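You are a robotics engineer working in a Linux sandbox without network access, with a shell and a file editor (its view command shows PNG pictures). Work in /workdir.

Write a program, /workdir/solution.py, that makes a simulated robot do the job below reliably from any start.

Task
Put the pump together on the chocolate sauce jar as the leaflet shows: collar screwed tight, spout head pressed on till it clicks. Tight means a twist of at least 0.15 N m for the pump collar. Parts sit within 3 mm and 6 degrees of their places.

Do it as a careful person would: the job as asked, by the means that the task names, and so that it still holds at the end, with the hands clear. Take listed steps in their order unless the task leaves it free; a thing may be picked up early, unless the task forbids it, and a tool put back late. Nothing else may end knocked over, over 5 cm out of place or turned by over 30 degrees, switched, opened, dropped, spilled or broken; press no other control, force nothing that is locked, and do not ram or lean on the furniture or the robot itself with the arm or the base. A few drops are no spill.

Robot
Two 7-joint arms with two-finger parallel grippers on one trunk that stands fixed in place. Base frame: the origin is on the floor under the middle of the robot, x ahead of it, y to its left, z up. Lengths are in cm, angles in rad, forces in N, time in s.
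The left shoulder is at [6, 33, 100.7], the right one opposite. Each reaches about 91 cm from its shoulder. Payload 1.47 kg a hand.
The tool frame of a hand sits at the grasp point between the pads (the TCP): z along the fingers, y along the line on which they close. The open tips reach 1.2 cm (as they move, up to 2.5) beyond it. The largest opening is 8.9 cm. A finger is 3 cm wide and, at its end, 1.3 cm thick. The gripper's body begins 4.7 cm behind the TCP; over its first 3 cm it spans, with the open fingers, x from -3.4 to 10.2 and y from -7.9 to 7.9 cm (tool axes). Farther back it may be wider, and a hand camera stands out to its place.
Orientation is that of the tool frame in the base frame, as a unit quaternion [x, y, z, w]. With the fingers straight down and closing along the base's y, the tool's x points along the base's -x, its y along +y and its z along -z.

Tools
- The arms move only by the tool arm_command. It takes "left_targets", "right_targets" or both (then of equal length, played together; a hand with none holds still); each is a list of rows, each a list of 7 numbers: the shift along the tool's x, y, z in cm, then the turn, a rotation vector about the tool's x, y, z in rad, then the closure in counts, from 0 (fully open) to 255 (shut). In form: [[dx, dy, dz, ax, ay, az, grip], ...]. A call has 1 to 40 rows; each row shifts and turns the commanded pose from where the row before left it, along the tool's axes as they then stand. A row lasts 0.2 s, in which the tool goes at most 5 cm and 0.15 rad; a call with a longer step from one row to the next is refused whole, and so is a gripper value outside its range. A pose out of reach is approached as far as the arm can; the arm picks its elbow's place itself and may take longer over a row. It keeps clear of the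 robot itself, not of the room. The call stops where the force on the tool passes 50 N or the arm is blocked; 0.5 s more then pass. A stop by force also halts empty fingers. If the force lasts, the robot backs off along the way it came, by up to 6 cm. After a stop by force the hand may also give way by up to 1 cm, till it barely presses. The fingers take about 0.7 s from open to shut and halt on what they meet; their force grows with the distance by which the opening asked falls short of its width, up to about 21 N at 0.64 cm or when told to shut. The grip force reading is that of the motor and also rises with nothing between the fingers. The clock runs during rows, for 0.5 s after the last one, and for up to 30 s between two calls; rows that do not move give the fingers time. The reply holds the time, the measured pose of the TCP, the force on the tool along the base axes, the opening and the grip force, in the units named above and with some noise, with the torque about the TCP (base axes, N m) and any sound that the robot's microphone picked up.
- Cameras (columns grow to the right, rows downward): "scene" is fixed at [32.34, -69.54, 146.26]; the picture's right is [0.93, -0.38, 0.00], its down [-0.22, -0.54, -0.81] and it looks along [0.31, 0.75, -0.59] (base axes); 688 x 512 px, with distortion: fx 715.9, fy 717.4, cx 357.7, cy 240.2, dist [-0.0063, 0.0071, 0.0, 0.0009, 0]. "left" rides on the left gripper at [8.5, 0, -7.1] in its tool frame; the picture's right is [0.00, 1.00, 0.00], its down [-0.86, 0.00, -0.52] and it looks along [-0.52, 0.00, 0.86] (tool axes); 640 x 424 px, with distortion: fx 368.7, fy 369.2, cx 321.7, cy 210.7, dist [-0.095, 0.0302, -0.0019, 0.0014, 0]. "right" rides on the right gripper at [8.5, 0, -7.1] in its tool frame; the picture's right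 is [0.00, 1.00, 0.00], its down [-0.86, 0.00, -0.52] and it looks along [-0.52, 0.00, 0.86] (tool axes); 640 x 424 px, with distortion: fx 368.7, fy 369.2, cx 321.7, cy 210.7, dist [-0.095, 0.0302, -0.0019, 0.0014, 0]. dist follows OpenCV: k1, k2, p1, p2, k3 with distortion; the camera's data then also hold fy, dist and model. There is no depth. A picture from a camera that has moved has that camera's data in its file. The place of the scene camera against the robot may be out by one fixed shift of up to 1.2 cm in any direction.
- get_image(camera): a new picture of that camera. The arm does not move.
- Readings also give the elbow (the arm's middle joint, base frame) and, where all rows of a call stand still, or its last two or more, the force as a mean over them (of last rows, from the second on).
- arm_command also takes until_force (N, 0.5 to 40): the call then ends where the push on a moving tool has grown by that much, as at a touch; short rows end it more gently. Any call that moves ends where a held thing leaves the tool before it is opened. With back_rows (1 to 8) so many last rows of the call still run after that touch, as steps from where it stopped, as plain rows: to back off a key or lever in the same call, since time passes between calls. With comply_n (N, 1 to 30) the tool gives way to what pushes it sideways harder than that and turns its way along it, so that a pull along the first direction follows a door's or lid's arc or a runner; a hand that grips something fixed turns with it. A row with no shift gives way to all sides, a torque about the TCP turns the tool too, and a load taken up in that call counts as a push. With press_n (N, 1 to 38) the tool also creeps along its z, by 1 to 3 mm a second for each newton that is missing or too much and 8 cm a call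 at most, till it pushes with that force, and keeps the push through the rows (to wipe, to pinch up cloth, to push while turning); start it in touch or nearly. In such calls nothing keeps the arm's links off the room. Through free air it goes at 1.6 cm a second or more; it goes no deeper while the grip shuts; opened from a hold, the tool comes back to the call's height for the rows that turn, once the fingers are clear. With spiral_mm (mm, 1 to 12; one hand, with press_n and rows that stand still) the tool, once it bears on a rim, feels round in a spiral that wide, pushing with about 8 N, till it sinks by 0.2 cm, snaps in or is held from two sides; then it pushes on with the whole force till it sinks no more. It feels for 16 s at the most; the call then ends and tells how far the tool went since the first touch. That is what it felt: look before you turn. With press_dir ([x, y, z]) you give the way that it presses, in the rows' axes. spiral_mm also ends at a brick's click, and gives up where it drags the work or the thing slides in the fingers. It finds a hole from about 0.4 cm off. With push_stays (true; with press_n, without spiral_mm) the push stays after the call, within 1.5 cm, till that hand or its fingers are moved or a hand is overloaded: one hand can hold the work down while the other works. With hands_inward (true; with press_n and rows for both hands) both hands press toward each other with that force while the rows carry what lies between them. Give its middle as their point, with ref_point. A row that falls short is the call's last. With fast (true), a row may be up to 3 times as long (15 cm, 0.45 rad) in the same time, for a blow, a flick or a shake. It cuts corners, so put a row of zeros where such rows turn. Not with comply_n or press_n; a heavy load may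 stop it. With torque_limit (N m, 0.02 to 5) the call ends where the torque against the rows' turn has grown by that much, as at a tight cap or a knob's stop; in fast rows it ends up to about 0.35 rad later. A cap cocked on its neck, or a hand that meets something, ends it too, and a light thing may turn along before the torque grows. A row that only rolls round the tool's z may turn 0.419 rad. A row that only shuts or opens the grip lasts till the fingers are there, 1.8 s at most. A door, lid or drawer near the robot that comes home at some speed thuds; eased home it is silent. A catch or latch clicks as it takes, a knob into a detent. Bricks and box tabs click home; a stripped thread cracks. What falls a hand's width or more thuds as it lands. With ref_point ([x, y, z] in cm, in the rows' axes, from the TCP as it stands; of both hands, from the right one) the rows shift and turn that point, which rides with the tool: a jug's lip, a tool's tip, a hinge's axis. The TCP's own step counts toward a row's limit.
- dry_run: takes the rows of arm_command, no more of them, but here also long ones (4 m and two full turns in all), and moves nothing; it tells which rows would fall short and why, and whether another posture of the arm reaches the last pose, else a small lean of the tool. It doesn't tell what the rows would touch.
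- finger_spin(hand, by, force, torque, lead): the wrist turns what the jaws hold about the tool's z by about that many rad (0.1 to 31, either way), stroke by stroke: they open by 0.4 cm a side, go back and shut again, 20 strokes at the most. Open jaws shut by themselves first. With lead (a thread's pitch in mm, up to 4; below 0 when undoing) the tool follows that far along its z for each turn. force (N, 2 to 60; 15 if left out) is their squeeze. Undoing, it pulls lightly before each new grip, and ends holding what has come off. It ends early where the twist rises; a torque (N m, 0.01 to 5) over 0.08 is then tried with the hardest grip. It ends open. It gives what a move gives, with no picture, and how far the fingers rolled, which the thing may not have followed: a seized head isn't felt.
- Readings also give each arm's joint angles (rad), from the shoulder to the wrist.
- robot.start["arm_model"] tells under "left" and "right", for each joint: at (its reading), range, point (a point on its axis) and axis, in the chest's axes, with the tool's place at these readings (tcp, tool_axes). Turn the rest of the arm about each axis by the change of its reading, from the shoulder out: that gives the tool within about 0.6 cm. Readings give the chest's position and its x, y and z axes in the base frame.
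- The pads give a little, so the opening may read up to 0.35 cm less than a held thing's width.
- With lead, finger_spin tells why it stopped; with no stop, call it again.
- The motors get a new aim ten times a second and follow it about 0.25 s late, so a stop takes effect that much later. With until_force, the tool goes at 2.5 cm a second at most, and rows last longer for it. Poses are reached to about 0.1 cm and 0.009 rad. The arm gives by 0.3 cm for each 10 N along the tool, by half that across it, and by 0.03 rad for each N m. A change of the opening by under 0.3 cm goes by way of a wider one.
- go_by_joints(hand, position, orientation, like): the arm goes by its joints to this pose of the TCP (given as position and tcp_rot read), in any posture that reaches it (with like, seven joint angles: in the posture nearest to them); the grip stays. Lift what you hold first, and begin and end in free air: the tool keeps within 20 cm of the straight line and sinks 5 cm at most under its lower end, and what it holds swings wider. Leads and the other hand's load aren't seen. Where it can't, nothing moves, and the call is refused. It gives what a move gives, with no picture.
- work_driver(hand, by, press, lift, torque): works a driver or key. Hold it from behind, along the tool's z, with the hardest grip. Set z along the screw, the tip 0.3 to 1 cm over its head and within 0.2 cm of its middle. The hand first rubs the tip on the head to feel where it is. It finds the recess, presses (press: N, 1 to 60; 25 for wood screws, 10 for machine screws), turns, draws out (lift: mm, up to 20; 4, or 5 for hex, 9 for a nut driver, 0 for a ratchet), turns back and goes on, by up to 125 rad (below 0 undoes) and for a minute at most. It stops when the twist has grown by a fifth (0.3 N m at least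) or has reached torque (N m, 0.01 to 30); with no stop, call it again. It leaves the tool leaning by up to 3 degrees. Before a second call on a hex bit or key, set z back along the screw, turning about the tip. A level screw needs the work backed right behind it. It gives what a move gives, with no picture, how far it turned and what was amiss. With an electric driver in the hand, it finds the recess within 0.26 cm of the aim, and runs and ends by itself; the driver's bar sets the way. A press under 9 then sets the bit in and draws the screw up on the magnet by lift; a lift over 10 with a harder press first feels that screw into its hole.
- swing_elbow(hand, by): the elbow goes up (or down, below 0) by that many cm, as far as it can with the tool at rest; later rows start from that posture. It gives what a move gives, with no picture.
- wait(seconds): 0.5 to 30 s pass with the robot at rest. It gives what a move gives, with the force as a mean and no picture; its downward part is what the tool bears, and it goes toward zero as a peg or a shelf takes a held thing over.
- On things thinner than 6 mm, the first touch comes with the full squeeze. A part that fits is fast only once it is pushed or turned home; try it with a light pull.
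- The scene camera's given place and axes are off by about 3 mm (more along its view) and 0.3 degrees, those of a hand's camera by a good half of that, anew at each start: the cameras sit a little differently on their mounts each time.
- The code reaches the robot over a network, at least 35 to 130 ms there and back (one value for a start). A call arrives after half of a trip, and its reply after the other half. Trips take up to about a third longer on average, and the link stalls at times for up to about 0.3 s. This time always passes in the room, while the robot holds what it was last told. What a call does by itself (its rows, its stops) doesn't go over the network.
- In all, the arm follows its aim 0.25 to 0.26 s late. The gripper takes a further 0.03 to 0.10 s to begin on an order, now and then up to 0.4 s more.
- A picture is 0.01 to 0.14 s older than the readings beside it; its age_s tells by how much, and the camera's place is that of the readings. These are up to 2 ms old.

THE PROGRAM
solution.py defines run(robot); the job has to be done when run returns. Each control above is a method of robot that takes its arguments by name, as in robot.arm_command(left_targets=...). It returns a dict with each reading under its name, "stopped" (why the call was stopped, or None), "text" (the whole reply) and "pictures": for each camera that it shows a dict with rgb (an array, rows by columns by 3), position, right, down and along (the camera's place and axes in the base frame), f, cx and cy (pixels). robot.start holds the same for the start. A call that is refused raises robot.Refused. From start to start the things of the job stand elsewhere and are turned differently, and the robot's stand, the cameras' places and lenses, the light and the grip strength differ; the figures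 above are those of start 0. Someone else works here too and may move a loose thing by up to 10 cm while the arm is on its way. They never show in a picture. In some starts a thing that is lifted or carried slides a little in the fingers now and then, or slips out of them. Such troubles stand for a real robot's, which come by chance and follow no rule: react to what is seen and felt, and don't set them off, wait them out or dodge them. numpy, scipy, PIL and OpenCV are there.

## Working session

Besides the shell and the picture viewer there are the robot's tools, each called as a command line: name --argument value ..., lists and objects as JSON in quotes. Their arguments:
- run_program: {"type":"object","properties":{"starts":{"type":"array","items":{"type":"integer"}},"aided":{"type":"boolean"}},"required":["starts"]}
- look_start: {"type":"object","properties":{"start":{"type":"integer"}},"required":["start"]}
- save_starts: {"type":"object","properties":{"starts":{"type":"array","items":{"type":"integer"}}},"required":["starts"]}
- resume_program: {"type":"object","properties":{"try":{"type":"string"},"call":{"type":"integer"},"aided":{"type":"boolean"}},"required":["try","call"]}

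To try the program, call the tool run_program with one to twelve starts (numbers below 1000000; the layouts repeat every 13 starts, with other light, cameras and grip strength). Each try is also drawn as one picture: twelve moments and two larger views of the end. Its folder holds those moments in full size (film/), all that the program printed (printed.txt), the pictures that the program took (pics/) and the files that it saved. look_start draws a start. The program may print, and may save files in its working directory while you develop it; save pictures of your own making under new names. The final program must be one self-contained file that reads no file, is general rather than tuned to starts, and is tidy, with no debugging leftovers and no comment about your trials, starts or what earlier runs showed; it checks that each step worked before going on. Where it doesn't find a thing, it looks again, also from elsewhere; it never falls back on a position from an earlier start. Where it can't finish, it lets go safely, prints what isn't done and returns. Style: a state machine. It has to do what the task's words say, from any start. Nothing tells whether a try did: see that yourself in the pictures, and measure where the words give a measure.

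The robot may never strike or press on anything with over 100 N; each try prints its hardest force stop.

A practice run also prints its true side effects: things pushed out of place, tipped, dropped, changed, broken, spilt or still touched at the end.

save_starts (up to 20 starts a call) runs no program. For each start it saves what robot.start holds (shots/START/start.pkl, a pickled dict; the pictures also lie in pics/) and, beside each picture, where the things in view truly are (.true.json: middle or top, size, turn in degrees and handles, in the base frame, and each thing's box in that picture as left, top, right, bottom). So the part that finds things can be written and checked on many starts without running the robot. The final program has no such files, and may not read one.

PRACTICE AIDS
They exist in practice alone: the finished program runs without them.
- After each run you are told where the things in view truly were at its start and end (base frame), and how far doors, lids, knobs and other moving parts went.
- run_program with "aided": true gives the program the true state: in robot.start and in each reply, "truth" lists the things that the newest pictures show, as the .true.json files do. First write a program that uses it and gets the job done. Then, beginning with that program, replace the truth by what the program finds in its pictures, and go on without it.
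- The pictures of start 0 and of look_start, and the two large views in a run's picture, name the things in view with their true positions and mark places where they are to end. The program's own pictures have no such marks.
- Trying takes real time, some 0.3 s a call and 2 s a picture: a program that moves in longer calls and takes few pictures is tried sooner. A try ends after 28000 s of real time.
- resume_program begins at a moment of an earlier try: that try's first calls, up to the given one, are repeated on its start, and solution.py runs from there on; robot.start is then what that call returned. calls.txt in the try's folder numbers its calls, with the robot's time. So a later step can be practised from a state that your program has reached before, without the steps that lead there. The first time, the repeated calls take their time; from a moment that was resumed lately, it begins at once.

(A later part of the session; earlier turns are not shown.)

```bash
cd /workdir; cat src/c_parts.py src/d_vision.py
```

```text
# ---------------------------------------------------------------------------
# The things of the job. A thing's frame sits at the middle of its lower end, with z up
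# as it is fitted; x points along the spout, or to the middle of the jar's label.
# ---------------------------------------------------------------------------


def turned_profile(*profile):
    """Cones (foot, top, foot radius, top radius) for a profile of (height, radius) pairs."""
    return [(UP * h0, UP * h1, r0, r1) for (h0, r0), (h1, r1) in zip(profile, profile[1:]) if h1 > h0]


@dataclass(frozen=True)
class Hold:
    """A way to hold a part: the fingers' tilt, and where they cross its axis and how deep."""
    tilt: float
    height: float
    depth: float
    width: float
    cost: float = 0.0

    def tool(self, azimuth):
        R = tool_axes(azimuth, self.tilt)
        return Pose(UP * self.height - R[:, 2] * self.depth, R)


@dataclass(eq=False)
class Thing:
    name: str
    colour: str
    cones: list
    bores: list = field(default_factory=list)  # (height, radius) of the holes in its end faces
    rests: list = field(default_factory=list)  # the ways it can lie on the board, as poses
    holds: list = field(default_factory=list)
    seat: float = 0.0  # height of its origin over the jar's foot, once fitted
    entry: float = 0.0  # the same height where it first meets the pump

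    @property
    def length(self):
        return max(top[2] for _, top, _, _ in self.cones)

    def cones_at(self, pose):
        return [(pose.apply(foot), pose.apply(top), r0, r1) for foot, top, r0, r1 in self.cones]

    def cylinders(self, pose):
        return [(foot, top, max(r0, r1)) for foot, top, r0, r1 in self.cones_at(pose)]

    def spheres(self, pose):
        return np.array([[*(foot + (top - foot) * s), radius]
                         for foot, top, radius in self.cylinders(pose)
                         for s in np.linspace(0, 1, 2 + int(np.linalg.norm(top - foot) / 2.5))])


def resting(tip, height, roll=0.0):
    """A thing tipped over towards its x by that many degrees, its origin at that height."""
    return Pose(UP * height, rotation([0.0, np.radians(tip), 0.0]) @ yaw(roll))


NECK_TOP = 13.9
THREAD_PITCH = 0.3
THREAD_LENGTH = 0.9
SPOUT = [(np.array([1.0, 0, 1.75]), np.array([5.0, 0, 1.75]), 0.4, 0.4),
         (np.array([5.0, 0, 1.75]), np.array([6.0, 0, 0.85]), 0.4, 0.4)]

JAR = Thing(
    "jar", "any",
    turned_profile((0, 5.56), (11.62, 5.58), (12.45, 4.8), (12.45, 1.77), (NECK_TOP, 1.77)))
BARREL = Thing(
    "barrel", "white",
    turned_profile((0, 0.5), (0.3, 0.67), (3.6, 0.67), (4.85, 1.4), (11.2, 1.4), (11.2, 1.8), (12.3, 1.8)),
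    bores=[(12.3, 1.32)],
    rests=[resting(87, 1.2)],
    holds=[Hold(90, 9.4, 1.4, 2.8), Hold(75, 9.1, 1.2, 2.8, 0.1), Hold(60, 8.6, 0.9, 2.8, 0.3),
           Hold(90, 9.4, 1.9, 2.8, 0.4), Hold(105, 9.1, 1.6, 2.8, 0.6),
           Hold(90, 12.0, 1.3, 3.55, 0.5), Hold(70, 12.0, 1.2, 3.55, 0.5), Hold(50, 12.1, 0.8, 3.55, 0.6)],
    seat=2.6, entry=NECK_TOP)
SPRING = Thing(
    "spring", "metal", turned_profile((0.05, 0.88), (3.85, 0.88)),
    rests=[resting(0, 0), resting(90, 0.9)],
    holds=[Hold(45, 4.4, 0, 1.77), Hold(32, 4.5, 0, 1.77, 0.4), Hold(60, 4.1, 0, 1.77, 0.4),
           Hold(90, 3.6, 1.95, 1.77, 0.6), Hold(75, 3.7, 1.9, 1.77, 0.7)],
    seat=7.9, entry=14.9)
PLUNGER = Thing(
    "plunger", "red",
    turned_profile((0, 0.8), (0.25, 1.0), (1.25, 1.0), (1.25, 0.575), (8.3, 0.575), (8.5, 0.5)),
    rests=[resting(0, 0), resting(93, 1.0)],
    holds=[Hold(45, 7.6, 0, 1.13), Hold(32, 7.8, 0, 1.13, 0.4), Hold(60, 7.4, 0, 1.13, 0.3),
           Hold(90, 6.3, 2.1, 1.13, 0.6), Hold(75, 6.3, 2.05, 1.13, 0.7)],
    seat=11.9, entry=14.9)
COLLAR = Thing(
    "collar", "dark", turned_profile((0, 2.39), (2.9, 2.33)),
    bores=[(2.9, 0.645), (0, 1.95)],
    rests=[resting(0, 0), resting(90, 2.4), resting(180, 2.9)],
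    holds=[Hold(44, 3.2, 0, 4.75), Hold(58, 3.0, 0, 4.75, 0.3), Hold(44, 4.1, 0, 4.75, 0.6),
           Hold(90, 2.0, 0.3, 4.75, 0.8), Hold(70, 2.4, 0.3, 4.75, 0.8)],
    seat=12.55, entry=20.4)
HEAD = Thing(
    "spout head", "dark",
    turned_profile((0, 1.28), (2.4, 1.28), (2.4, 1.9), (2.85, 1.9), (3.1, 1.62)) + SPOUT,
    bores=[(0, 0.6)],
    rests=[resting(0, 0), resting(180, 3.1)],
    holds=[Hold(45, 3.3, 0, 3.75), Hold(32, 3.3, 0, 3.75, 0.4), Hold(60, 3.1, 0, 3.75, 0.3)],
    seat=19.15, entry=20.4)
PARTS = (BARREL, SPRING, PLUNGER, COLLAR, HEAD)


# ---------------------------------------------------------------------------
# Pictures, and fitting the things' shapes to the edges in them
# ---------------------------------------------------------------------------

CAMERA_PLACE = np.array([8.5, 0.0, -7.1])
CAMERA_LOOK = unit(np.array([-0.52, 0.0, 0.86]))
MOUNT_SPREAD = np.array([0.15, 0.15, 0.25, 0.003, 0.003, 0.003])
TRIALS = np.random.default_rng(0).normal(size=(900, 6)) * np.linspace(0, 1.3, 900)[:, None] ** 0.3


def ramp(x, low, high):
    return np.clip((x - low) / (high - low), 0.0, 1.0)


def disc(radius):
    return cv2.getStructuringElement(cv2.MORPH_ELLIPSE, (2 * int(radius) + 1,) * 2)


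def circle(axis, angles):
    """Unit vectors across the axis at these angles, and the directions in which they turn."""
    u = unit(np.cross([0.0, 1.0, 1e-3], axis))
    v = np.cross(axis, u)
    cos, sin = np.cos(angles)[:, None], np.sin(angles)[:, None]
    return cos * u + sin * v, cos * v - sin * u


def within(cones, points):
    inside = np.zeros(points.shape[:-1], bool)
    for foot, top, r0, r1 in cones:
        offset, length = points - foot, np.linalg.norm(top - foot)
        height = offset @ ((top - foot) / length)
        radius = r0 + (r1 - r0) * height / length - 0.03
        inside |= (height > 0) & (height < length) & ((offset ** 2).sum(-1) - height ** 2 < radius ** 2)
    return inside


def sample(image, pixels):
    return cv2.remap(image, pixels.astype(np.float32), None, cv2.INTER_LINEAR, borderMode=cv2.BORDER_REPLICATE)


class View:
    """A hand camera's picture, its colours judged against the wood of the board."""

    def __init__(self, arm, picture):
        self.arm = arm
        self.given = Pose(picture["position"], np.c_[picture["right"], picture["down"], picture["along"]])
        self.focal = np.array([picture["f"], picture["fy"]])
        self.centre = np.array([picture["cx"], picture["cy"]])
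        self.dist = np.array(picture["dist"], float)

        rgb = cv2.GaussianBlur(picture["rgb"].astype(np.float32), (0, 0), 0.8)
        r, g, b = np.log(rgb + 4).transpose(2, 0, 1)
        wood = (np.abs(r - g - 0.3) < 0.2) & (np.abs(b - g + 0.5) < 0.25) & (g > 4.1)
        warm, cool, light = (c - np.median(c[wood] if wood.any() else c) for c in (r - g, b - g, g))
        self.image, self.light = rgb / np.exp(np.median(g - light)), light
        pale, red = ramp(cool, 0.08, 0.22), ramp(warm + cool / 2, 0.3, 0.5)
        other = np.maximum(pale, ramp(-light, 0.65, 0.95))
        self.colours = {
            "any": np.maximum(other, red),
            "white": pale * ramp(light, -0.6, -0.1) * (1 - red),
            "dark": other * ramp(-light, 0.1, 0.45) * (1 - red),
            "metal": cv2.morphologyEx(ramp(cool, 0.05, 0.16) * (1 - red), cv2.MORPH_CLOSE, disc(4)),
            "red": red}
        self.free = self.without_hands()
        self.table = self.table_top()

    @property
    def camera(self):
        error = self.arm.mount_error
        return self.given @ Pose(error[:3], rotation(error[3:]))

    def project(self, points):
        camera = self.camera
        local = (points - camera.p) @ camera.R
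        x, y = np.moveaxis(np.clip(local[..., :2] / np.maximum(local[..., 2:], 0.5), -2, 2), -1, 0)
        k1, k2, p1, p2, k3 = self.dist
        r2 = x * x + y * y
        radial = 1 + r2 * (k1 + r2 * (k2 + r2 * k3))
        return np.stack([x * radial + 2 * p1 * x * y + p2 * (r2 + 2 * x * x),
                         y * radial + 2 * p2 * x * y + p1 * (r2 + 2 * y * y)], -1) * self.focal + self.centre

    def ray(self, pixel):
        plain = cv2.undistortPoints(((pixel - self.centre) / self.focal).reshape(1, 1, 2), np.eye(3), self.dist)
        return self.camera.R @ unit(np.append(plain, 1.0))

    def at_height(self, pixel, height):
        ray = self.ray(pixel)
        return self.camera.p + ray * (height - self.camera.p[2]) / min(ray[2], -0.05)

    def scale(self, point):
        """Pixels to the cm at that point."""
        return self.focal[0] / max((point - self.camera.p) @ self.camera.axis, 3.0)

    def shows(self, pixels, mask):
        height, width = mask.shape
        x, y = np.moveaxis(np.round(pixels).astype(int), -1, 0)
        return (x >= 0) & (x < width) & (y >= 0) & (y < height) & (mask[y.clip(0, height - 1), x.clip(0, width - 1)] > 0)

    def silhouette(self, cones):
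        mask = np.zeros(self.light.shape, np.uint8)
        for foot, top, r0, r1 in cones:
            across, _ = circle(unit(top - foot), np.linspace(0, 2 * np.pi, 32))
            corners = np.round(self.project(np.r_[foot + r0 * across, top + r1 * across]) * 8)
            cv2.fillConvexPoly(mask, cv2.convexHull(corners.astype(np.int32)), 1, shift=3)
        return mask

    def without_hands(self):
        mask = np.ones(self.light.shape, np.uint8)
        for arm in (self.arm, self.arm.other):
            for foot, top, half in hand_boxes(arm.opening):
                corners = arm.pose.apply([end + half * np.array(signs) for end in (foot, top)
                                          for signs in itertools.product((-1, 1), repeat=3)])
                if ((corners - self.given.p) @ self.given.axis).min() > 1.5:
                    cv2.fillConvexPoly(mask, cv2.convexHull(self.project(corners).astype(np.int32)), 0)
        return cv2.erode(mask, disc(3), borderValue=0) > 0

    def table_top(self):
        count, labels, stats, _ = cv2.connectedComponentsWithStats((self.colours["any"] < 0.3).astype(np.uint8))
        mask = np.zeros(labels.shape, np.uint8)
        if count > 1:
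            areas = stats[1:, cv2.CC_STAT_AREA]
            wood = np.isin(labels, 1 + np.flatnonzero(areas > areas.max() / 5))
            cv2.fillConvexPoly(mask, cv2.convexHull(cv2.findNonZero(wood.astype(np.uint8))), 1)
        return cv2.erode(mask, disc(3)) > 0


def contour(thing, eye, spacing):
    """Points on the thing's rims and side lines as seen from eye, each with the line's direction."""
    rims = {(0.0, 0.0, height, radius): UP for height, radius in thing.bores}
    points, directions = [], []
    for foot, top, r0, r1 in thing.cones:
        axis, length = unit(top - foot), np.linalg.norm(top - foot)
        rims.update({(*foot, r0): axis, (*top, r1): axis})
        (u,), (v,) = circle(axis, np.zeros(1))
        x, y, z = (eye - foot) @ u, (eye - foot) @ v, (eye - foot) @ axis
        grazing = (r0 + (r1 - r0) * z / length) / (np.hypot(x, y) + 1e-9)
        if abs(grazing) < 1:
            for across in circle(axis, np.arctan2(y, x) + np.arccos(grazing) * np.array([-1, 1]))[0]:
                a, b = foot + r0 * across, top + r1 * across
                line = np.linspace(a, b, 2 + int(length / spacing))[1:-1]
                points.append(line)
                directions.append(np.broadcast_to(unit(b - a), line.shape))
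    for (*centre, radius), axis in rims.items():
        across, along = circle(axis, np.arange(0, 2 * np.pi, spacing / radius))
        points.append(centre + radius * across)
        directions.append(along)
    return np.concatenate(points), np.concatenate(directions)


class Trace:
    """A thing's visible edges in one view, and how much the picture is an edge to either side."""

    def __init__(self, view, thing, pose, covers, reach):
        self.view, self.reach = view, reach
        eye, cones = view.camera.p, thing.cones_at(pose)
        spacing = np.clip(3 / view.scale(pose.apply(UP * thing.length / 2)), 0.08, 0.25)
        local, directions = contour(thing, pose.inverse().apply(eye), spacing)
        points = pose.apply(local)
        pixels = view.project(points)
        along = (view.project(pose.apply(local + 0.01 * spacing * directions)) - pixels) * 100
        normals = unit(along + 1e-9) @ [[0, 1], [-1, 0]]
        evenly = np.diff(np.cumsum(np.linalg.norm(along, axis=1)) // 3.5, prepend=0) > 0
        keep = np.flatnonzero(evenly & view.shows(pixels, view.free))
        steps = np.geomspace(0.7, 16, 36)[:, None] - 0.6
        sight = points[keep, None] + unit(eye - points[keep])[:, None] * steps
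        keep = keep[~within(cones + list(covers), sight).any(1)]
        self.points, self.pixels, self.normals = local[keep], pixels[keep], normals[keep]

        shape = view.silhouette(cones)
        ahead, behind = (view.shows(self.pixels + side * self.normals, shape) for side in (2.5, -2.5))
        self.normals[ahead & ~behind] *= -1
        self.outline = ahead != behind
        self.strength = self.edge_strength(thing.colour) if len(keep) else np.zeros((0, 2 * reach + 1))

    def edge_strength(self, colour):
        view, width = self.view, 2 * self.reach + 1
        offsets = np.arange(-self.reach - 4, self.reach + 5)[:, None]
        pixels = self.pixels[:, None] + self.normals[:, None] * offsets
        image, own = sample(view.image, pixels), sample(view.colours[colour], pixels)
        slope = np.linalg.norm(image[:, 5:5 + width] - image[:, 3:3 + width], axis=-1)
        leaving = sum(own[:, 4 - k:4 - k + width] - own[:, 4 + k:4 + k + width] for k in (2, 3, 4)) / 3
        slope *= np.where(self.outline[:, None], 0.12 + np.maximum(leaving, 0), 0.0 if colour == "metal" else 0.5)
        return slope / (slope + 0.12) * view.shows(pixels[:, 4:-4], view.free)

    def offsets(self, pose):
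        """How far out along their normals the edges lie with the thing at this pose."""
        return ((self.view.project(pose.apply(self.points)) - self.pixels) * self.normals).sum(1)

    def peaks(self):
        """The offset of the nearest clear edge in the picture for each edge point, and its strength."""
        rows = np.arange(len(self.points))
        nearness = np.exp(-(np.arange(1 - self.reach, self.reach) / 3.0) ** 2)
        inner = self.strength[:, 1:-1]
        crest = (inner >= self.strength[:, :-2]) & (inner > self.strength[:, 2:])
        best = (inner * crest * nearness).argmax(1) + 1
        before, at, after = (self.strength[rows, best + k] for k in (-1, 0, 1))
        fraction = np.clip((after - before) / (2 * (2 * at - before - after) + 1e-9), -0.5, 0.5)
        return best - self.reach + fraction, at * crest[rows, best - 1]


@dataclass
class Fit:
    pose: Pose
    support: float  # the share of the outline that lies on an edge in the pictures
    traces: list


def shifts(spread, *directions):
    return [np.r_[spread * np.asarray(direction), 0, 0, 0] for direction in directions]


def turns(degrees, *axes):
    return [np.r_[0, 0, 0, np.radians(degrees) * np.asarray(axis)] for axis in axes]


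def fit(thing, guess, views, freedoms, pivot=None, covers=()):
    """The pose near guess at which the thing's edges lie best on those in the views.

    Each freedom is a shift and a turn about the pivot, as large as the guess may be off.
    Cones in covers may hide the thing. The search narrows until it is within a pixel or two,
    and least squares take it from there.
    """
    freedoms, count = np.array(freedoms), len(freedoms)
    pivot = guess.p if pivot is None else pivot

    def place(x):
        move = x @ freedoms
        return guess.turned(rotation(move[3:]), pivot).shifted(move[:3])

    def traced(x, reach):
        traces = [Trace(view, thing, place(x), covers, reach) for view in views]
        slopes = [np.concatenate([t.offsets(place(x + 1e-3 * e)) for t in traces]) * 1e3 for e in np.eye(count)]
        return traces, np.array(slopes).T

    x, span = np.zeros(count), 24.0
    while span > 1:
        reach = int(2.2 * span) + 2
        traces, J = traced(x, reach)
        if len(J) < 12:
            return Fit(guess, 0.0, [])
        span = min(span, 1.5 * np.sqrt((J ** 2).sum(1).mean()))
        spread = np.linalg.cholesky(np.linalg.inv(np.eye(count) + J.T @ J / len(J) / span ** 2))
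        trials = TRIALS[:, :count] @ spread.T
        strength = cv2.GaussianBlur(np.concatenate([t.strength for t in traces]), (0, 1), span / 4, sigmaY=1)
        columns = np.clip(np.round(trials @ J.T).astype(int) + reach, 0, 2 * reach)
        votes = strength[np.arange(len(J)), columns].mean(1)
        x = x + trials[(30 * votes / (votes.max() + 1e-9) - ((x + trials) ** 2).sum(1) / 2).argmax()]
        span /= 2.2
    for _ in range(3):
        traces, J = traced(x, 4)
        if len(J) < 12:
            return Fit(guess, 0.0, [])
        found, strength = np.concatenate([t.peaks() for t in traces], 1)
        step = np.zeros(count)
        for _ in range(6):
            weight = strength / (1 + (found - J @ step) ** 2) ** 2 * 400 / max(len(J), 100)
            step = np.linalg.solve(J.T @ (J * weight[:, None]) + np.eye(count), J.T @ (found * weight) - x)
        x = x + step
    outline = np.concatenate([t.outline for t in traces])
    good = (np.abs(found - J @ step) < 1.6) & (strength > 0.2)
    return Fit(place(x), good[outline].sum() / max(outline.sum(), 12), traces)


def calibrate(pose, fits, arms):
    """Settle how each camera sits on its mount, from one still thing fitted view by view."""
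    traces = [trace for one in fits for trace in one.traces]
    peaks = [trace.peaks() for trace in traces]

    def misfit(x):
        for arm, error in zip(arms, x[3:].reshape(-1, 6)):
            arm.mount_error = error * MOUNT_SPREAD
        errors = [(trace.offsets(pose.shifted(x[:3])) - found) * strength * (np.abs(found) < 1.5) / 3
                  for trace, (found, strength) in zip(traces, peaks)]
        return np.concatenate(errors + [x[3:]])

    best = least_squares(misfit, np.zeros(3 + 6 * len(arms))).x
    misfit(best)
    return pose.shifted(best[:3])
```

```bash
cd /workdir; cat src/e_job.py; cat vt.py; cat dev.py
```

```text
# ---------------------------------------------------------------------------
# The job
# ---------------------------------------------------------------------------


class State(enum.Enum):
    START = enum.auto()
    SURVEY = enum.auto()
    PICK = enum.auto()
    CARRY = enum.auto()
    INSERT = enum.auto()
    SCREW = enum.auto()
    PRESS = enum.auto()
    CHECK = enum.auto()
    AIM = enum.auto()
    DONE = enum.auto()


class Stuck(Exception):
    """The job cannot go on."""


@dataclass
class Grasp:
    cost: float
    arm: Arm
    hold: Hold
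    azimuth: float
    opening: float

    def tool(self, part_pose):
        return part_pose @ self.hold.tool(self.azimuth)


LOOK_HEIGHT = 7.0


class Job:
    def __init__(self, robot):
        self.robot = robot
        readings = dict(robot.start)
        self.arms = [Arm(robot, hand, readings) for hand in HANDS]
        self.arms[0].other, self.arms[1].other = self.arms[::-1]
        self.eyes = Eyes(robot)
        self.jar = None
        self.wall = None
        self.places = {}
        self.bumps = []
        self.fitted = []
        self.arm = None
        self.held = None

    @property
    def part(self):
        return PARTS[len(self.fitted)]

    def run(self):
        state = State.START
        for _ in range(60):
            print('STATE', state.name, self.part.name if len(self.fitted) < 5 else '')
            state = getattr(self, state.name.lower())()
            if state is State.DONE:
                break
        for arm in self.arms:
            self.park(arm)

    # -- the room ----------------------------------------------------------

    def obstacles(self, without=None):
        if self.jar is None:
            return Obstacles(self.arms[0].model.shoulder[2] - 14, 90, [])
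        cylinders = JAR.cylinders(self.jar) + NECK.cylinders(self.jar) + self.bumps
        for part in self.fitted:
            cylinders += part.cylinders(self.jar.raised(part.seat))
        for part, pose in self.places.items():
            if part is not without:
                cylinders += part.cylinders(pose)
        return Obstacles(self.jar.p[2], self.wall, cylinders)

    def go(self, arm, *poses):
        done = arm.travel(list(poses), self.obstacles())
        if not done: print('   !! no route', arm.hand, poses[0].p)
        return done

    def park(self, arm):
        pose = Pose([42, arm.model.side * 42, self.jar.p[2] + 32], tool_axes(0, 30))
        if np.linalg.norm(arm.pose.p - pose.p) > 2:
            self.go(arm, pose)

    def facing(self, arm):
        return heading(self.jar.p - arm.model.shoulder)

    def viewpoint(self, azimuth, tilt, height, distance):
        """The tool pose whose camera sees the pump's axis at that height in mid picture."""
        R = tool_axes(azimuth, tilt)
        return Pose(self.jar.p + UP * height - R @ (CAMERA_PLACE + CAMERA_LOOK * distance), R)

    # -- states ------------------------------------------------------------

    def start(self):
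        views = []
        for arm in self.arms:
            self.go(arm, Pose([50, arm.model.side * 19, 106], tool_axes(0, 38)))
            views.append(self.eyes.view(arm, 'survey'))
        self.jar = self.eyes.find_jar(views)
        self.wall = self.jar.p[0] + 21
        self.places = self.eyes.find_parts(views, PARTS)
        for arm in self.arms:
            self.park(arm.other)
            for turn, tilt in ((-35, 45), (0, 75), (35, 45)):
                if self.go(arm, self.viewpoint(self.facing(arm) + turn, tilt, NECK_TOP, 21)):
                    self.eyes.view(arm, 'calib')
        return State.PICK

    def survey(self):
        views = []
        for arm in self.arms:
            self.park(arm.other)
            arm.grip(FULL_OPENING)
            self.go(arm, Pose([50, self.jar.p[1] + arm.model.side * 19, 106], tool_axes(0, 38)))
            views.append(self.eyes.view(arm, 'survey'))
        self.jar = self.eyes.find_jar(views)
        self.places = self.eyes.find_parts(views, PARTS[len(self.fitted):])
        return State.PICK

    def placements(self, arm, held, part):
        """Turns of the part on the pump with their cost, the best first."""
        own = heading(held.inverse().R[:, 1]) + 90
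        turns = self.facing(arm) - own + np.arange(-60, 61, 15)
        tools = [Pose(self.jar.p + UP * part.entry, yaw(turn)) @ held.inverse() for turn in turns]
        costs = arm.strains(tools) + np.abs(np.arange(-60, 61, 15)) / 150
        return [(costs[i], turns[i]) for i in costs.argsort() if np.isfinite(costs[i])]

    def grasps(self, part):
        """Ways to take the part where it is that also let it be fitted, the best first."""
        pose, obstacles = self.places[part], self.obstacles(part)
        options = []
        for hold in part.holds:
            azimuths = np.arange(0, 360, 10)
            if part is HEAD:
                azimuths = azimuths[np.abs(wrap(2 * azimuths)) <= 80]
            p, R = stacked([pose @ hold.tool(azimuth) for azimuth in azimuths])
            for slack in (2.2, 1.1):
                opened, shut = hand_spheres(hold.width + slack), hand_spheres(hold.width)
                floor = np.minimum(*(obstacles.gap_to_floor(placed(s, p, R)) for s in (opened, shut)))
                gap = np.min([obstacles.gap_to_things(placed(opened, p + UP * up, R))
                              for up in (0, 2, 4, 7, 10)], 0)
                cost = (hold.cost + (0.5 if slack < 2 else 0) + np.maximum(0, 1.8 - gap)
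                        + 2 * np.maximum(0, 0.4 - floor))
                options += [(cost[i], hold, azimuths[i], hold.width + slack)
                            for i in np.flatnonzero((floor > 0.12) & (gap > 0.3))]
        best = {}
        for option in sorted(options, key=lambda option: option[0]):
            best.setdefault(option[1:3], option)
        options, grasps = list(best.values()), []
        for arm in self.arms if options else ():
            tools = [pose @ hold.tool(azimuth) for _, hold, azimuth, _ in options]
            strains = arm.strains(tools)
            fitting = {}
            for (cost, hold, azimuth, opening), tool, strain in zip(options, tools, strains):
                if np.isfinite(strain):
                    if hold.tilt not in fitting:
                        ways = self.placements(arm, hold.tool(0).inverse(), part)
                        fitting[hold.tilt] = ways[0][0] if ways else np.inf
                    across = max(0, 12 - arm.model.side * pose.p[1]) / 40
                    grasps.append(Grasp(cost + strain + fitting[hold.tilt] + across, arm, hold, azimuth, opening))
        return sorted((g for g in grasps if np.isfinite(g.cost)), key=lambda g: g.cost)

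    def pick(self):
        part = self.part
        pose = self.places[part]
        for grasp in self.grasps(part)[:10]:
            arm, tool = grasp.arm, grasp.tool(pose)
            self.park(arm.other)
            arm.grip(grasp.opening)
            if self.go(arm, tool.raised(LOOK_HEIGHT), tool):
                break
        else:
            raise Stuck(f"no way to take the {part.name}")
        print('grasp', grasp.arm.hand, round(grasp.cost, 2), grasp.hold, grasp.azimuth, grasp.opening)
        seen = self.eyes.find_near(arm, part, pose)
        if seen is None:
            return State.SURVEY
        self.places[part] = seen
        if np.linalg.norm(seen.p - pose.p) > 1.2 or lean(seen.R[:, 0], pose.R[:, 0]) > 12:
            return State.PICK
        tool = grasp.tool(seen)
        arm.move(tool.raised(LOOK_HEIGHT - 1))
        if arm.move(tool, step=1.0, until_force=5)["stopped"]:
            arm.move(tool.raised(LOOK_HEIGHT))
            return State.SURVEY
        arm.settle(tool, 0.2)
        held = arm.pose.inverse() @ seen
        arm.grip(0)
        self.eyes.view(arm, 'gripped')
        if abs(arm.opening - grasp.hold.width) > 0.4:
            arm.grip(grasp.opening)
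            arm.move(tool.raised(LOOK_HEIGHT))
            return State.SURVEY
        held.p[1] = 0
        self.arm, self.held = arm, held
        del self.places[part]
        arm.load = part.spheres(held)
        arm.move(arm.aim.raised(1.5), arm.aim.raised(4.5), step=1.0)
        self.eyes.view(arm, 'lifted')
        return State.CARRY

    def lost(self):
        if self.arm.opening > 0.6:
            return False
        self.arm.load, self.held = np.zeros((0, 4)), None
        return True

    def holding(self, height, turn, place=None):
        """The tool pose that holds the part upright on the pump's axis."""
        place = self.jar.p if place is None else place
        return Pose([*place[:2], self.jar.p[2] + height], yaw(turn)) @ self.held.inverse()

    def carry(self):
        arm, part = self.arm, self.part
        if self.lost():
            return State.SURVEY
        for _, turn in self.placements(arm, self.held, part):
            over = self.holding(part.entry + 2.5, turn)
            back = unit(over.axis * [1, 1, 0])
            if self.go(arm, over.shifted(-5.5 * back + UP * 1.5), over, self.holding(part.entry - 4, turn)):
                break
        else:
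            raise Stuck(f"no way to bring the {part.name} to the jar")
        self.turn = turn
        self.eyes.view(arm, 'target')
        if self.lost():
            return State.SURVEY
        self.jar = self.eyes.find_jar([])
        over = self.holding(part.entry + 1.2, turn)
        arm.move(over.raised(1.3), over)
        side = heading(over.axis) + 90 * arm.model.side
        for off in (0, 20, 40):
            if self.go(arm.other, self.viewpoint(side - off * arm.model.side, 88, part.entry, 25)):
                arm.other.grip(FULL_OPENING)
                self.eyes.view(arm.other, 'side')
                break
        self.eyes.view(arm, 'over')
        if self.lost():
            return State.SURVEY
        self.held = self.eyes.in_hand(arm, part, self.held)
        return State.INSERT

    def insert(self):
        arm, part, turn = self.arm, self.part, self.turn
        place = self.eyes.find_tip(self.jar) if part in (COLLAR, HEAD) else self.jar.p
        over = self.holding(part.entry + 0.7, turn, place)
        arm.move(over, still=1)
        arm.settle(over)
        if part is HEAD:
            return State.PRESS
        if part is COLLAR:
            arm.move(self.holding(part.entry - 3.5, turn, place), step=0.4, until_force=4)
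            arm.move(self.holding(15.5, turn), self.holding(part.seat, turn), step=0.3, until_force=4)
            return State.SCREW
        heights = np.arange(part.entry, part.seat - 0.4, -0.1)
        gaps = self.obstacles().gap(placed(hand_spheres(arm.opening),
                                           *stacked([self.holding(h, turn) for h in heights])))
        lowest = heights[gaps > 0.35].min()
        arm.move(self.holding(lowest, turn), step=0.4, until_force=4)
        print('lowest', lowest, (arm.pose @ self.held).p[2] - self.jar.p[2])
        self.let_go(4)
        return State.CHECK

    def let_go(self, lift):
        arm = self.arm
        arm.grip(arm.opening + 2.2)
        arm.load, self.held = np.zeros((0, 4)), None
        arm.move(arm.aim.raised(lift))

    def screw(self):
        arm = self.arm
        start = heading(arm.pose.R[:, 1]) + 90
        print('engaged at', (arm.pose @ self.held).p[2] - self.jar.p[2])
        axis = (arm.pose @ self.held).p
        arm.move(arm.aim.turned(yaw(-30), axis).raised(-0.1), turn=0.08)
        turned, middle = 30, self.facing(arm)
        self.held, arm.load = None, np.zeros((0, 4))

        def at(azimuth, sunk):
            height = COLLAR.seat + THREAD_LENGTH + 3.25 - min(sunk / 360 * THREAD_PITCH, THREAD_LENGTH)
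            return Pose(self.jar.p + UP * height, tool_axes(azimuth, 43))

        for stroke in range(16):
            arm.grip(6.6)
            arm.move(at(middle + 45, turned), still=1)
            if stroke % 4 == 0:
                self.eyes.view(arm, 'stroke')
                self.jar = self.eyes.find_jar([])
            arm.settle(at(middle + 45, turned), 0.2)
            arm.grip(0)
            reply = arm.move(at(middle - 45, turned + 90), turn=0.1, torque_limit=0.13)
            turned += wrap(middle + 45 - heading(arm.pose.R[:, 1]) - 90)
            if reply["stopped"]:
                print('stop at', turned)
                if turned > 900:
                    break
        down = (arm.pose.R.T @ -UP).tolist()
        for _ in range(2):
            arm.grip(6.6)
            arm.aim = arm.pose
            arm.move(at(middle + 10, 1e4), still=1)
            arm.settle(at(middle + 10, 1e4), 0.2)
            arm.grip(0)
            arm.move(still=6, press_n=11, press_dir=down, push_stays=True)
            arm.move(arm.aim.turned(yaw(-10), arm.aim.p), turn=0.03, press_n=11, press_dir=down, torque_limit=0.26)
        arm.grip(6.6)
        arm.aim = arm.pose
        arm.move(arm.aim.shifted(-arm.aim.axis * 4), arm.aim.shifted(-arm.aim.axis * 6 + UP * 3))
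        return State.CHECK

    def press(self):
        arm = self.arm
        arm.move(arm.aim.raised(-2.2), step=0.3, until_force=4)
        reply = arm.move(still=12, press_n=18, press_dir=(arm.pose.R.T @ -UP).tolist())
        print('pressed to', (arm.pose @ self.held).p[2] - self.jar.p[2])
        self.let_go(4)
        return State.CHECK

    def check(self):
        arm = self.arm
        self.fitted.append(self.part)
        if self.go(arm, self.viewpoint(self.facing(arm), 75, 17, 22)):
            self.eyes.view(arm, 'check')
        if len(self.fitted) == 5:
            if self.go(arm, self.viewpoint(0, 40, 21, 22)):
                self.eyes.view(arm, 'spout')
            return State.DONE
        return State.PICK


def run(robot):
    Job(robot).run()
# offline harness for the vision code
import sys,pickle,time,glob
sys.path.insert(0,'/workdir')
exec(''.join(open('/workdir/src/'+f).read() for f in('a_geometry.py','b_plan.py','c_parts.py','d_vision.py')))
from mont import load,mont
np.set_printoptions(precision=2,suppress=True,linewidth=200)
TN={'barrel':'pump barrel','spring':'pump spring','plunger':'pump plunger','collar':'pump collar','spout head':'spout head'}
def true_pose(t,part):
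    if part is JAR: return Pose([*t['centre'][:2],74.8],yaw(t['yaw']-90))
    R=yaw(t['yaw']-90)@rotation([0,np.radians(t['tilt']),0]) if t['tilt']>15 else yaw(t['yaw']-90)
    return Pose(np.array(t['centre'])-R@[2.2 if part is HEAD else 0,0,(2 if part is SPRING else part.length/2)],R)
class FA:
    def __init__(s,hand): s.hand=hand; s.mount_error=np.zeros(6)
class Run:
    def __init__(s,d):
        s.d=d if '/' in str(d) else f'/workdir/runs/026_start{d}'; s.L=load(s.d); s.arms={h:FA(h) for h in HANDS}; s.arms['left'].other=s.arms['right']; s.arms['right'].other=s.arms['left']; s.c={}
    def idx(s,*tags): return [i for i,p in enumerate(s.L) if p['tag'] in tags]
    def tool(s,i,h=None):
        p=s.L[i]; h=h or p['cam']; return Pose(p['state'][h+'_position'],Rotation.from_quat(p['state'][h+'_tcp_rot']).as_matrix())
    def view(s,i):
        if i not in s.c:
            p=s.L[i]
            for h,a in s.arms.items(): a.pose=s.tool(i,h); a.opening=p['state'][h+'_width']
            s.c[i]=View(s.arms[p['cam']],p); s.c[i].rgb=p['rgb']
        return s.c[i]
    def true(s,i,part): return true_pose(s.L[i]['truth'][TN.get(part.name,'chocolate sauce jar')],part)
def draw(view,thing,pose,covers=(),size=420,zoom=None,margin=25):
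    t=Trace(view,thing,pose,covers,4); im=view.rgb.copy(); im=(255*(im/255.)**.7).astype(np.uint8); im[~view.free,2]=170
    px=t.pixels if len(t.pixels) else view.project(pose.p)[None]
    c=(px.min(0)+px.max(0))/2; z=zoom or size/((px.max(0)-px.min(0)).max()+2*margin)
    out=cv2.warpAffine(im,np.array([[z,0,size/2-z*c[0]],[0,z,size/2-z*c[1]]]),(size,size),flags=cv2.INTER_CUBIC)
    if len(t.pixels):
        f,st=t.peaks()
        for p,o,g in zip(px,t.outline,(np.abs(f)<1.6)&(st>.2)): cv2.circle(out,tuple(np.round(((p-c)*z+size/2)*8).astype(int)),8,((0,255,0) if o else (0,200,255)) if g else ((255,0,0) if o else (255,0,255)),-1,shift=3)
    return out
X,Y,Z=np.eye(3)
def shape_report(thing,items):
    """items: (view,pose,covers). Per rim: dh, dr suggested by the residuals."""
    D={}
    for v,P,cov in items:
        t=Trace(v,thing,P,cov,5)
        if not len(t.points): continue
        f,st=t.peaks(); L=t.points; rad=np.hypot(L[:,0],L[:,1]); e=L*[1,1,0]/rad[:,None]
        d=lambda q:((v.project(P.apply(L+.01*q))-t.pixels)*t.normals).sum(1)*100
        Jh,Jr=d(UP),d(e); keys={(round(c[k][2],3),round(c[2+k],3)) for c in thing.cones for k in(0,1) if c[k][0]==0}|set(thing.bores)
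        for j in range(len(L)):
            k=(round(L[j,2],3),round(rad[j],3))
            if k not in keys: k=('line',round(rad[j],3)) if any(abs(rad[j]-q[1])<1e-3 for q in keys) else None
            if k: D.setdefault(k,[]).append((Jh[j],Jr[j],f[j],st[j],t.outline[j]))
    for k,a in sorted(D.items(),key=str):
        a=np.array(a); x=np.zeros(2)
        for _ in range(8):
            w=a[:,3]/(1+(a[:,2]-a[:,:2]@x)**2); x=np.linalg.solve(a[:,:2].T@(a[:,:2]*w[:,None])+np.eye(2)*(50+len(a)*.3),a[:,:2].T@(w*a[:,2]))
        print('  ',thing.name,k,'n',len(a),'outline %.2f'%a[:,4].mean(),'strength %.2f'%a[:,3].mean(),'dh,dr',np.round(x,3),'mad %.2f'%np.median(np.abs(a[:,2]-a[:,:2]@x)))
def calibrated(s):
    r=Run(s); ii=r.idx('calib'); T=r.true(ii[0],JAR)
    fits=[fit(JAR,T,[r.view(i)],shifts(.5,X,Y,Z)) for i in ii]
    r.jar=calibrate(T,fits,list(r.arms.values())); r.fits=fits; r.c={}; r.T=T; return r
ALL=(2,3,4,5,7,8,9,10,11,12,13)
import os
def cached(s):
    f=f'/tmp/cal_{str(s).replace("/","_")}.pkl'
    if os.path.exists(f):
        r=Run(s); r.jar,m=pickle.load(open(f,'rb')); r.jar=Pose(*r.jar)
        for h in HANDS: r.arms[h].mount_error=m[h]
        return r
    r=calibrated(s); pickle.dump(((r.jar.p,r.jar.R),{h:a.mount_error for h,a in r.arms.items()}),open(f,'wb')); return r
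def nearpart(r,i):
    P=r.tool(i).p-7*UP; return min((p for p in PARTS if TN[p.name] in r.L[i]['seen']),key=lambda p:np.linalg.norm(r.L[i]['truth'][TN[p.name]]['centre']-P))
import pickle, time, traceback
np.set_printoptions(precision=2,suppress=True,linewidth=220)
class Spy:
    """Development wrapper: logs calls and pictures."""
    def __init__(s,robot):
        s.r=robot; s.start=robot.start; s.Refused=robot.Refused; s.log=[]; s.truth={}; s.state={}; s.n=0; s.tag=''; s.see(robot.start)
    def see(s,o):
        s.state.update({k:v for k,v in o.items() if k not in('pictures','text','arm_model','truth')})
        for t in o.get('truth') or []: s.truth[t['name']]=t
    def __getattr__(s,name):
        def call(**k):
            try: o=getattr(s.r,name)(**k)
            except s.Refused as e: print('   !! refused',name,e); raise
            if name!='dry_run': s.n+=1
            s.see(o)
            extra=[l.split('; the commanded')[0] for l in o['text'].split('\n') if not l.startswith(('left_','right_','chest','clock','left joints allow','right joints allow'))]
            if name=='get_image':
                p=dict(o['pictures'][k['camera']]); p.update(tag=s.tag,cam=k['camera'],state=dict(s.state),truth=dict(s.truth),seen=[t['name'] for t in o.get('truth') or []],call=s.n); s.log.append(p)
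                inh=[]
                for h in HANDS:
                    T=Pose(s.state[h+'_position'],Rotation.from_quat(s.state[h+'_tcp_rot']).as_matrix()).inverse()
                    if s.state[h+'_gripper_force']>8: inh+=[(t['name'][-6:],T.apply(t['centre']),t['tilt']) for t in o.get('truth') or [] if t['name'][-3:] not in('ard','jar') and np.linalg.norm(T.apply(t['centre']))<5.5]
                print(f'  #{s.n} pic',len(s.log)-1,k['camera'],s.tag,*(['INHAND',*inh] if inh else []))
            elif name!='dry_run':
                h=k.get('hand') or ('left' if 'left_targets' in k else 'right')
                R=Rotation.from_quat(o[h+'_tcp_rot']).as_matrix(); opt={a:b for a,b in k.items() if a not in('left_targets','right_targets','hand','position','orientation','like','press_dir','push_stays')}
                if name[0]=='g' and np.abs(np.array(o[h+'_joint angles'])-k['like']).max()>.15: extra.append('!! other posture')
                print(f'  #{s.n} t={o["clock"]}',name[:5],h[0],len(k.get(h+'_targets',[])),opt or '',np.array(o[h+'_position']),'az %.1f tilt %.1f'%(heading(R[:,1])+90,lean(R[:,2],-UP)),'F',o[h+'_wrist_force'],'M',o[h+'_moment'],'w',o[h+'_width'],o[h+'_gripper_force'],*(['q',np.array(o[h+'_joint angles'])] if name[0]=='g' else []),*extra)
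            return o
        return call
    def save(s):
        for p in s.log: p['png']=cv2.imencode('.png',p.pop('rgb'))[1]
        pickle.dump({'log':s.log,'start':{k:v for k,v in s.start.items() if k!='pictures'}},open('log.pkl','wb'))
real_run=run
def run(robot):
    import io,contextlib
    spy=Spy(robot); out=io.StringIO()
    try:
        with contextlib.redirect_stdout(out):
            try: real_run(spy)
            except Exception: print(traceback.format_exc()); print('CRASH')
    finally:
        spy.save(); open('trace.txt','w').write(out.getvalue()); print(out.getvalue().strip().split('\n')[-1][:150])
```

```bash
cd /workdir; cat truth_eyes.py; echo ------; cat ih.py; echo ------; cat mock.py; echo ------; cat mm.py; echo ------; cat mont.py; ls runs; ls runs/026_start2 | head -20
```

```text
CAMERA_PLACE = np.array([8.5, 0, -7.1]); CAMERA_LOOK = np.array([-0.5165, 0, 0.8563])
TN={'barrel':'pump barrel','spring':'pump spring','plunger':'pump plunger','collar':'pump collar','spout head':'spout head'}
def frame(a):
    a=unit(a); u=unit(-UP+a*a[2]); return np.c_[u,np.cross(a,u),a]
def true_pose(t,part):
    tl=np.radians(t['tilt']); an=np.radians(t['yaw']-90)
    if t['tilt']<15: R=yaw(t['yaw']-90) if part is HEAD else np.eye(3)
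    else: R=frame(np.array([np.cos(an)*np.sin(tl),np.sin(an)*np.sin(tl),np.cos(tl)+1e-6]))
    return Pose(np.array(t['centre'])-R@[2.2 if part is HEAD else 0,0,part.length/2],R)
class Eyes:
    def __init__(s,r): s.r=r
    def view(s,arm,tag): s.r.tag=tag; s.r.get_image(camera=arm.hand)
    def find_jar(s,views):
        t=s.r.truth['chocolate sauce jar']; return Pose([*t['centre'][:2],74.8],yaw(t['yaw']-90))
    def find_parts(s,views,parts): return {p:true_pose(s.r.truth[TN[p.name]],p) for p in parts if TN[p.name] in s.r.truth}
    def find_near(s,arm,part,pose):
        s.view(arm,'near'); return true_pose(s.r.truth[TN[part.name]],part) if TN[part.name] in s.r.log[-1]['seen'] else None
    def in_hand(s,arm,part,held):
        t=s.r.truth[TN[part.name]]; P=arm.pose@held; P.p=P.p+np.array(t['centre'])-P.apply([2.2 if part is HEAD else 0,0,part.length/2]); h=arm.pose.inverse()@P; h.p[1]=0; return h
    def find_tip(s,jar):
        c=np.array(s.r.truth['pump plunger']['centre']); return jar.p+(c-jar.p)*1.7
------
exec(open('/workdir/vt.py').read())
rng=np.random.default_rng(0); E={}; ims=[]
for s in ALL:
    r=cached(s)
    for k,io in enumerate(r.idx('over')):
        p=PARTS[k]; g=[i for i in r.idx('gripped') if i<io][-1]; n=g-1; T=r.true(n,p); c=T.apply(UP*p.length/2)
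        fr=shifts(.6,X,Y)+(turns(5,Z) if p in(BARREL,HEAD) else [])
        for _ in range(3):
            f=fit(p,T.turned(yaw(rng.normal()*3),c).shifted(rng.normal(size=3)*[.4,.4,0]),[r.view(n)],fr,c,JAR.cones_at(r.jar)); e=f.pose.apply(UP*p.length/2)-c
            E.setdefault((p.name,'near'),[]).append([e[0],e[1],0,0,f.support])
        held=r.tool(g).inverse()@f.pose
        a=held.axis*[1,0,1]; w=np.cross(held.axis,unit(a)); held=held.turned(rotation(w),held.apply(UP*p.length/2)); held.p[1]=0
        tool=r.tool(io); P=tool@held; tt=r.L[io]['truth'][TN[p.name]]
        slid=tt['tilt']>1
        for name,vs in(('target',[io-2]),('over',[io]),('both',[io-2,io]),('side',[io,io-1])):
            if name=='both': continue
            tl=r.tool(vs[0]); P=tl@held; Rt=tl.R; piv=tl.apply([0,0,1.])
            for _ in range(3):
                G=P.turned(rotation(Rt[:,1]*np.radians(rng.normal()*3)),piv).shifted(Rt@(rng.normal(size=3)*[.25,0,.25]))
                f=fit(p,G,[r.view(i) for i in vs],shifts(.3,Rt[:,0],Rt[:,2])+turns(4,Rt[:,1])+shifts(.06,Rt[:,1])+(turns(4,Z) if p is HEAD else []),piv)
                fw=np.cross(Rt[:,1],-UP); e=f.pose.p-P.p; row=[e@fw,e@Rt[:,1],e[2],np.degrees((f.pose.axis-P.axis)@fw),f.support]
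                if slid: print('slid',s,p.name,name,np.array(row))
                else: E.setdefault((p.name,name),[]).append(row)
            if s in(3,9) and name!='over': ims.append(draw(r.view(vs[-1]),p,f.pose,size=280,margin=14))
for k,e in sorted(E.items()):
    e=np.array(e); print('%-22s'%' '.join(k),'mean',e.mean(0),'sd',e.std(0),'max',np.abs(e).max(0)[:4],'%.2f'%e[:,4].min())
mont(ims[0:10:2]+ims[1:10:2]+ims[10::2]+ims[11::2],'v/a.png',5)
------
import json,sys
class Mock:
    class Refused(Exception): pass
    def __init__(s,i):
        s.start=pickle.load(open(f'/workdir/shots/{i}/start.pkl','rb')); s.k={h:Kinematics(s.start,h) for h in HANDS}
        T={}
        for c in ['scene','left','right']:
            for t in json.load(open(f'/workdir/shots/{i}/pics/000_{c}.true.json'))['things']: T[t['name']]=t
        c=np.array(T['pump plunger']['centre'])+[7,-14,2.7]
        T.setdefault('chocolate sauce jar',dict(name='chocolate sauce jar',centre=list(c),yaw=-90,tilt=0))
        s.start['truth']=list(T.values()); s.T=T; s.held={}
        s.q={h:np.array(s.start[h+'_joint angles']) for h in HANDS}; s.w={h:8.89 for h in HANDS}; s.clock=0; s.strokes=0
    def pose(s,h):
        p,R,_,_=s.k[h].forward(s.q[h][None]); return Pose(p[0],R[0])
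    def reply(s):
        o={'stopped':None,'text':'','clock':round(s.clock,1),'pictures':{}}
        for h in HANDS:
            P=s.pose(h)
            if h in s.held: n,c=s.held[h]; s.T[n]=dict(s.T[n],centre=list(P.apply(c)))
            o.update({h+'_position':P.p,h+'_tcp_rot':Rotation.from_matrix(P.R).as_quat(),h+'_joint angles':s.q[h],h+'_width':round(s.w[h],2),h+'_wrist_force':[0,0,0],h+'_moment':[0,0,0],h+'_gripper_force':0})
        o['truth']=list(s.T.values())
        return o
    def arm_command(s,**k):
        h='left' if 'left_targets' in k else 'right'; P=s.pose(h)
        for r in k[h+'_targets']:
            P=P@Pose(r[:3],rotation(r[3:6])); q,ok=s.k[h].solve(P,s.q[h][None],4); s.q[h]=q[0]; s.clock+=.2
            if not ok[0]: print('   !! short',h,P.p,q)
        if r[6]<255: s.w[h]=8.89*(1-r[6]/255); s.held.pop(h,None)
        elif h not in s.held:
            p=JOB.part; s.w[h]=p.holds[0].width if not hasattr(JOB,'gw') else JOB.gw; s.held[h]=(TN[p.name],P.inverse().apply(s.T[TN[p.name]]['centre']))
            if p is BARREL and np.linalg.norm(s.held[h][1])>5: s.w[h]=3.55
        s.clock+=.5; o=s.reply()
        if 'torque_limit' in k:
            s.strokes+=1
            if s.strokes>10: o['stopped']='torque'
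        return o
    def go_by_joints(s,hand,position,orientation,like):
        s.clock+=.4+1.3*np.abs(s.q[hand]-like).max(); s.q[hand]=np.array(like); return s.reply()
    def get_image(s,camera):
        o=s.reply(); o['pictures']={camera:dict(s.start['pictures'][camera])}; return o
for i in map(int,sys.argv[1:]):
    t=time.time(); print('STATE ==========',i); spy=Spy(Mock(i)); JOB=Job(spy)
    try: JOB.run()
    except Stuck as e: print('STATE stuck',e)
    print('STATE end calls',spy.n,'clock',spy.state['clock'],'cpu %.0f'%(time.time()-t))
------
import sys
from mont import *
# usage: mm.py out cols scale run:idx ...
out,cols,scale=sys.argv[1],int(sys.argv[2]),float(sys.argv[3]); ims=[];lab=[];C={}
for a in sys.argv[4:]:
    d,i=a.split(':'); d=d if '/' in d else 'runs/'+(d if '_' in d else '026_start'+d)
    L=C.setdefault(d,None) or load(d); C[d]=L
    if not i.isdigit():
        t,k=(i.split('.')+['0'])[:2]; i=[j for j,p in enumerate(L) if p['tag']==t][int(k)]
    p=L[int(i)]; ims.append(p['rgb']); lab.append(f"{d[-7:]} {i} {p['cam']} {p['tag']}")
mont(ims,out,cols,scale,lab)
------
import pickle,sys,numpy as np,cv2
def load(d):
    L=pickle.load(open(d+'/log.pkl','rb'))
    if isinstance(L,dict):
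        L=L['log']
        for p in L: p['rgb']=cv2.imdecode(p.pop('png'),1)
    return L
def mont(ims,out,cols=2,scale=1,labels=None):
    h=max(i.shape[0] for i in ims); w=max(i.shape[1] for i in ims); rows=-(-len(ims)//cols)
    W=np.zeros((rows*h,cols*w,3),np.uint8)
    for j,im in enumerate(ims):
        im=np.ascontiguousarray(im).copy()
        if labels is not None: cv2.putText(im,str(labels[j]),(4,int(14/min(scale,1))),0,0.45/min(scale,1),(0,255,0),1 if scale>.7 else 2)
        W[(j//cols)*h:(j//cols)*h+im.shape[0],(j%cols)*w:(j%cols)*w+im.shape[1]]=im
    if scale!=1: W=cv2.resize(W,None,fx=scale,fy=scale,interpolation=cv2.INTER_AREA if scale<1 else cv2.INTER_CUBIC)
    cv2.imwrite(out,W[:,:,::-1])
if __name__=='__main__':
    L=load(sys.argv[1]); idx=list(map(int,sys.argv[3:])); n=len(idx)
    mont([L[i]['rgb'] for i in idx],sys.argv[2],cols=2 if n<=4 else 3,scale=1 if n<=4 else .7,labels=[f"{i} {L[i]['cam']} {L[i]['tag']}" for i in idx])
002_start0
003_start0
004_start0
005_start0
006_start0
007_start0
008_start0
009_start0
010_start0
011_start0
012_start0
013_start0
014_start0
015_start0
016_start0
017_start0
018_start0
019_start0
020_start0
021_start0
022_start1
022_start10
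022_start11
022_start12
022_start2
022_start3
022_start4
022_start5
022_start6
022_start7
022_start8
022_start9
023_start1
024_start1
025_start1
026_start10
026_start11
026_start12
026_start13
026_start2
026_start3
026_start4
026_start5
026_start6
026_start7
026_start8
026_start9
calls.txt
film
film.png
log.pkl
pics
printed.txt
solution.py
trace.txt
```

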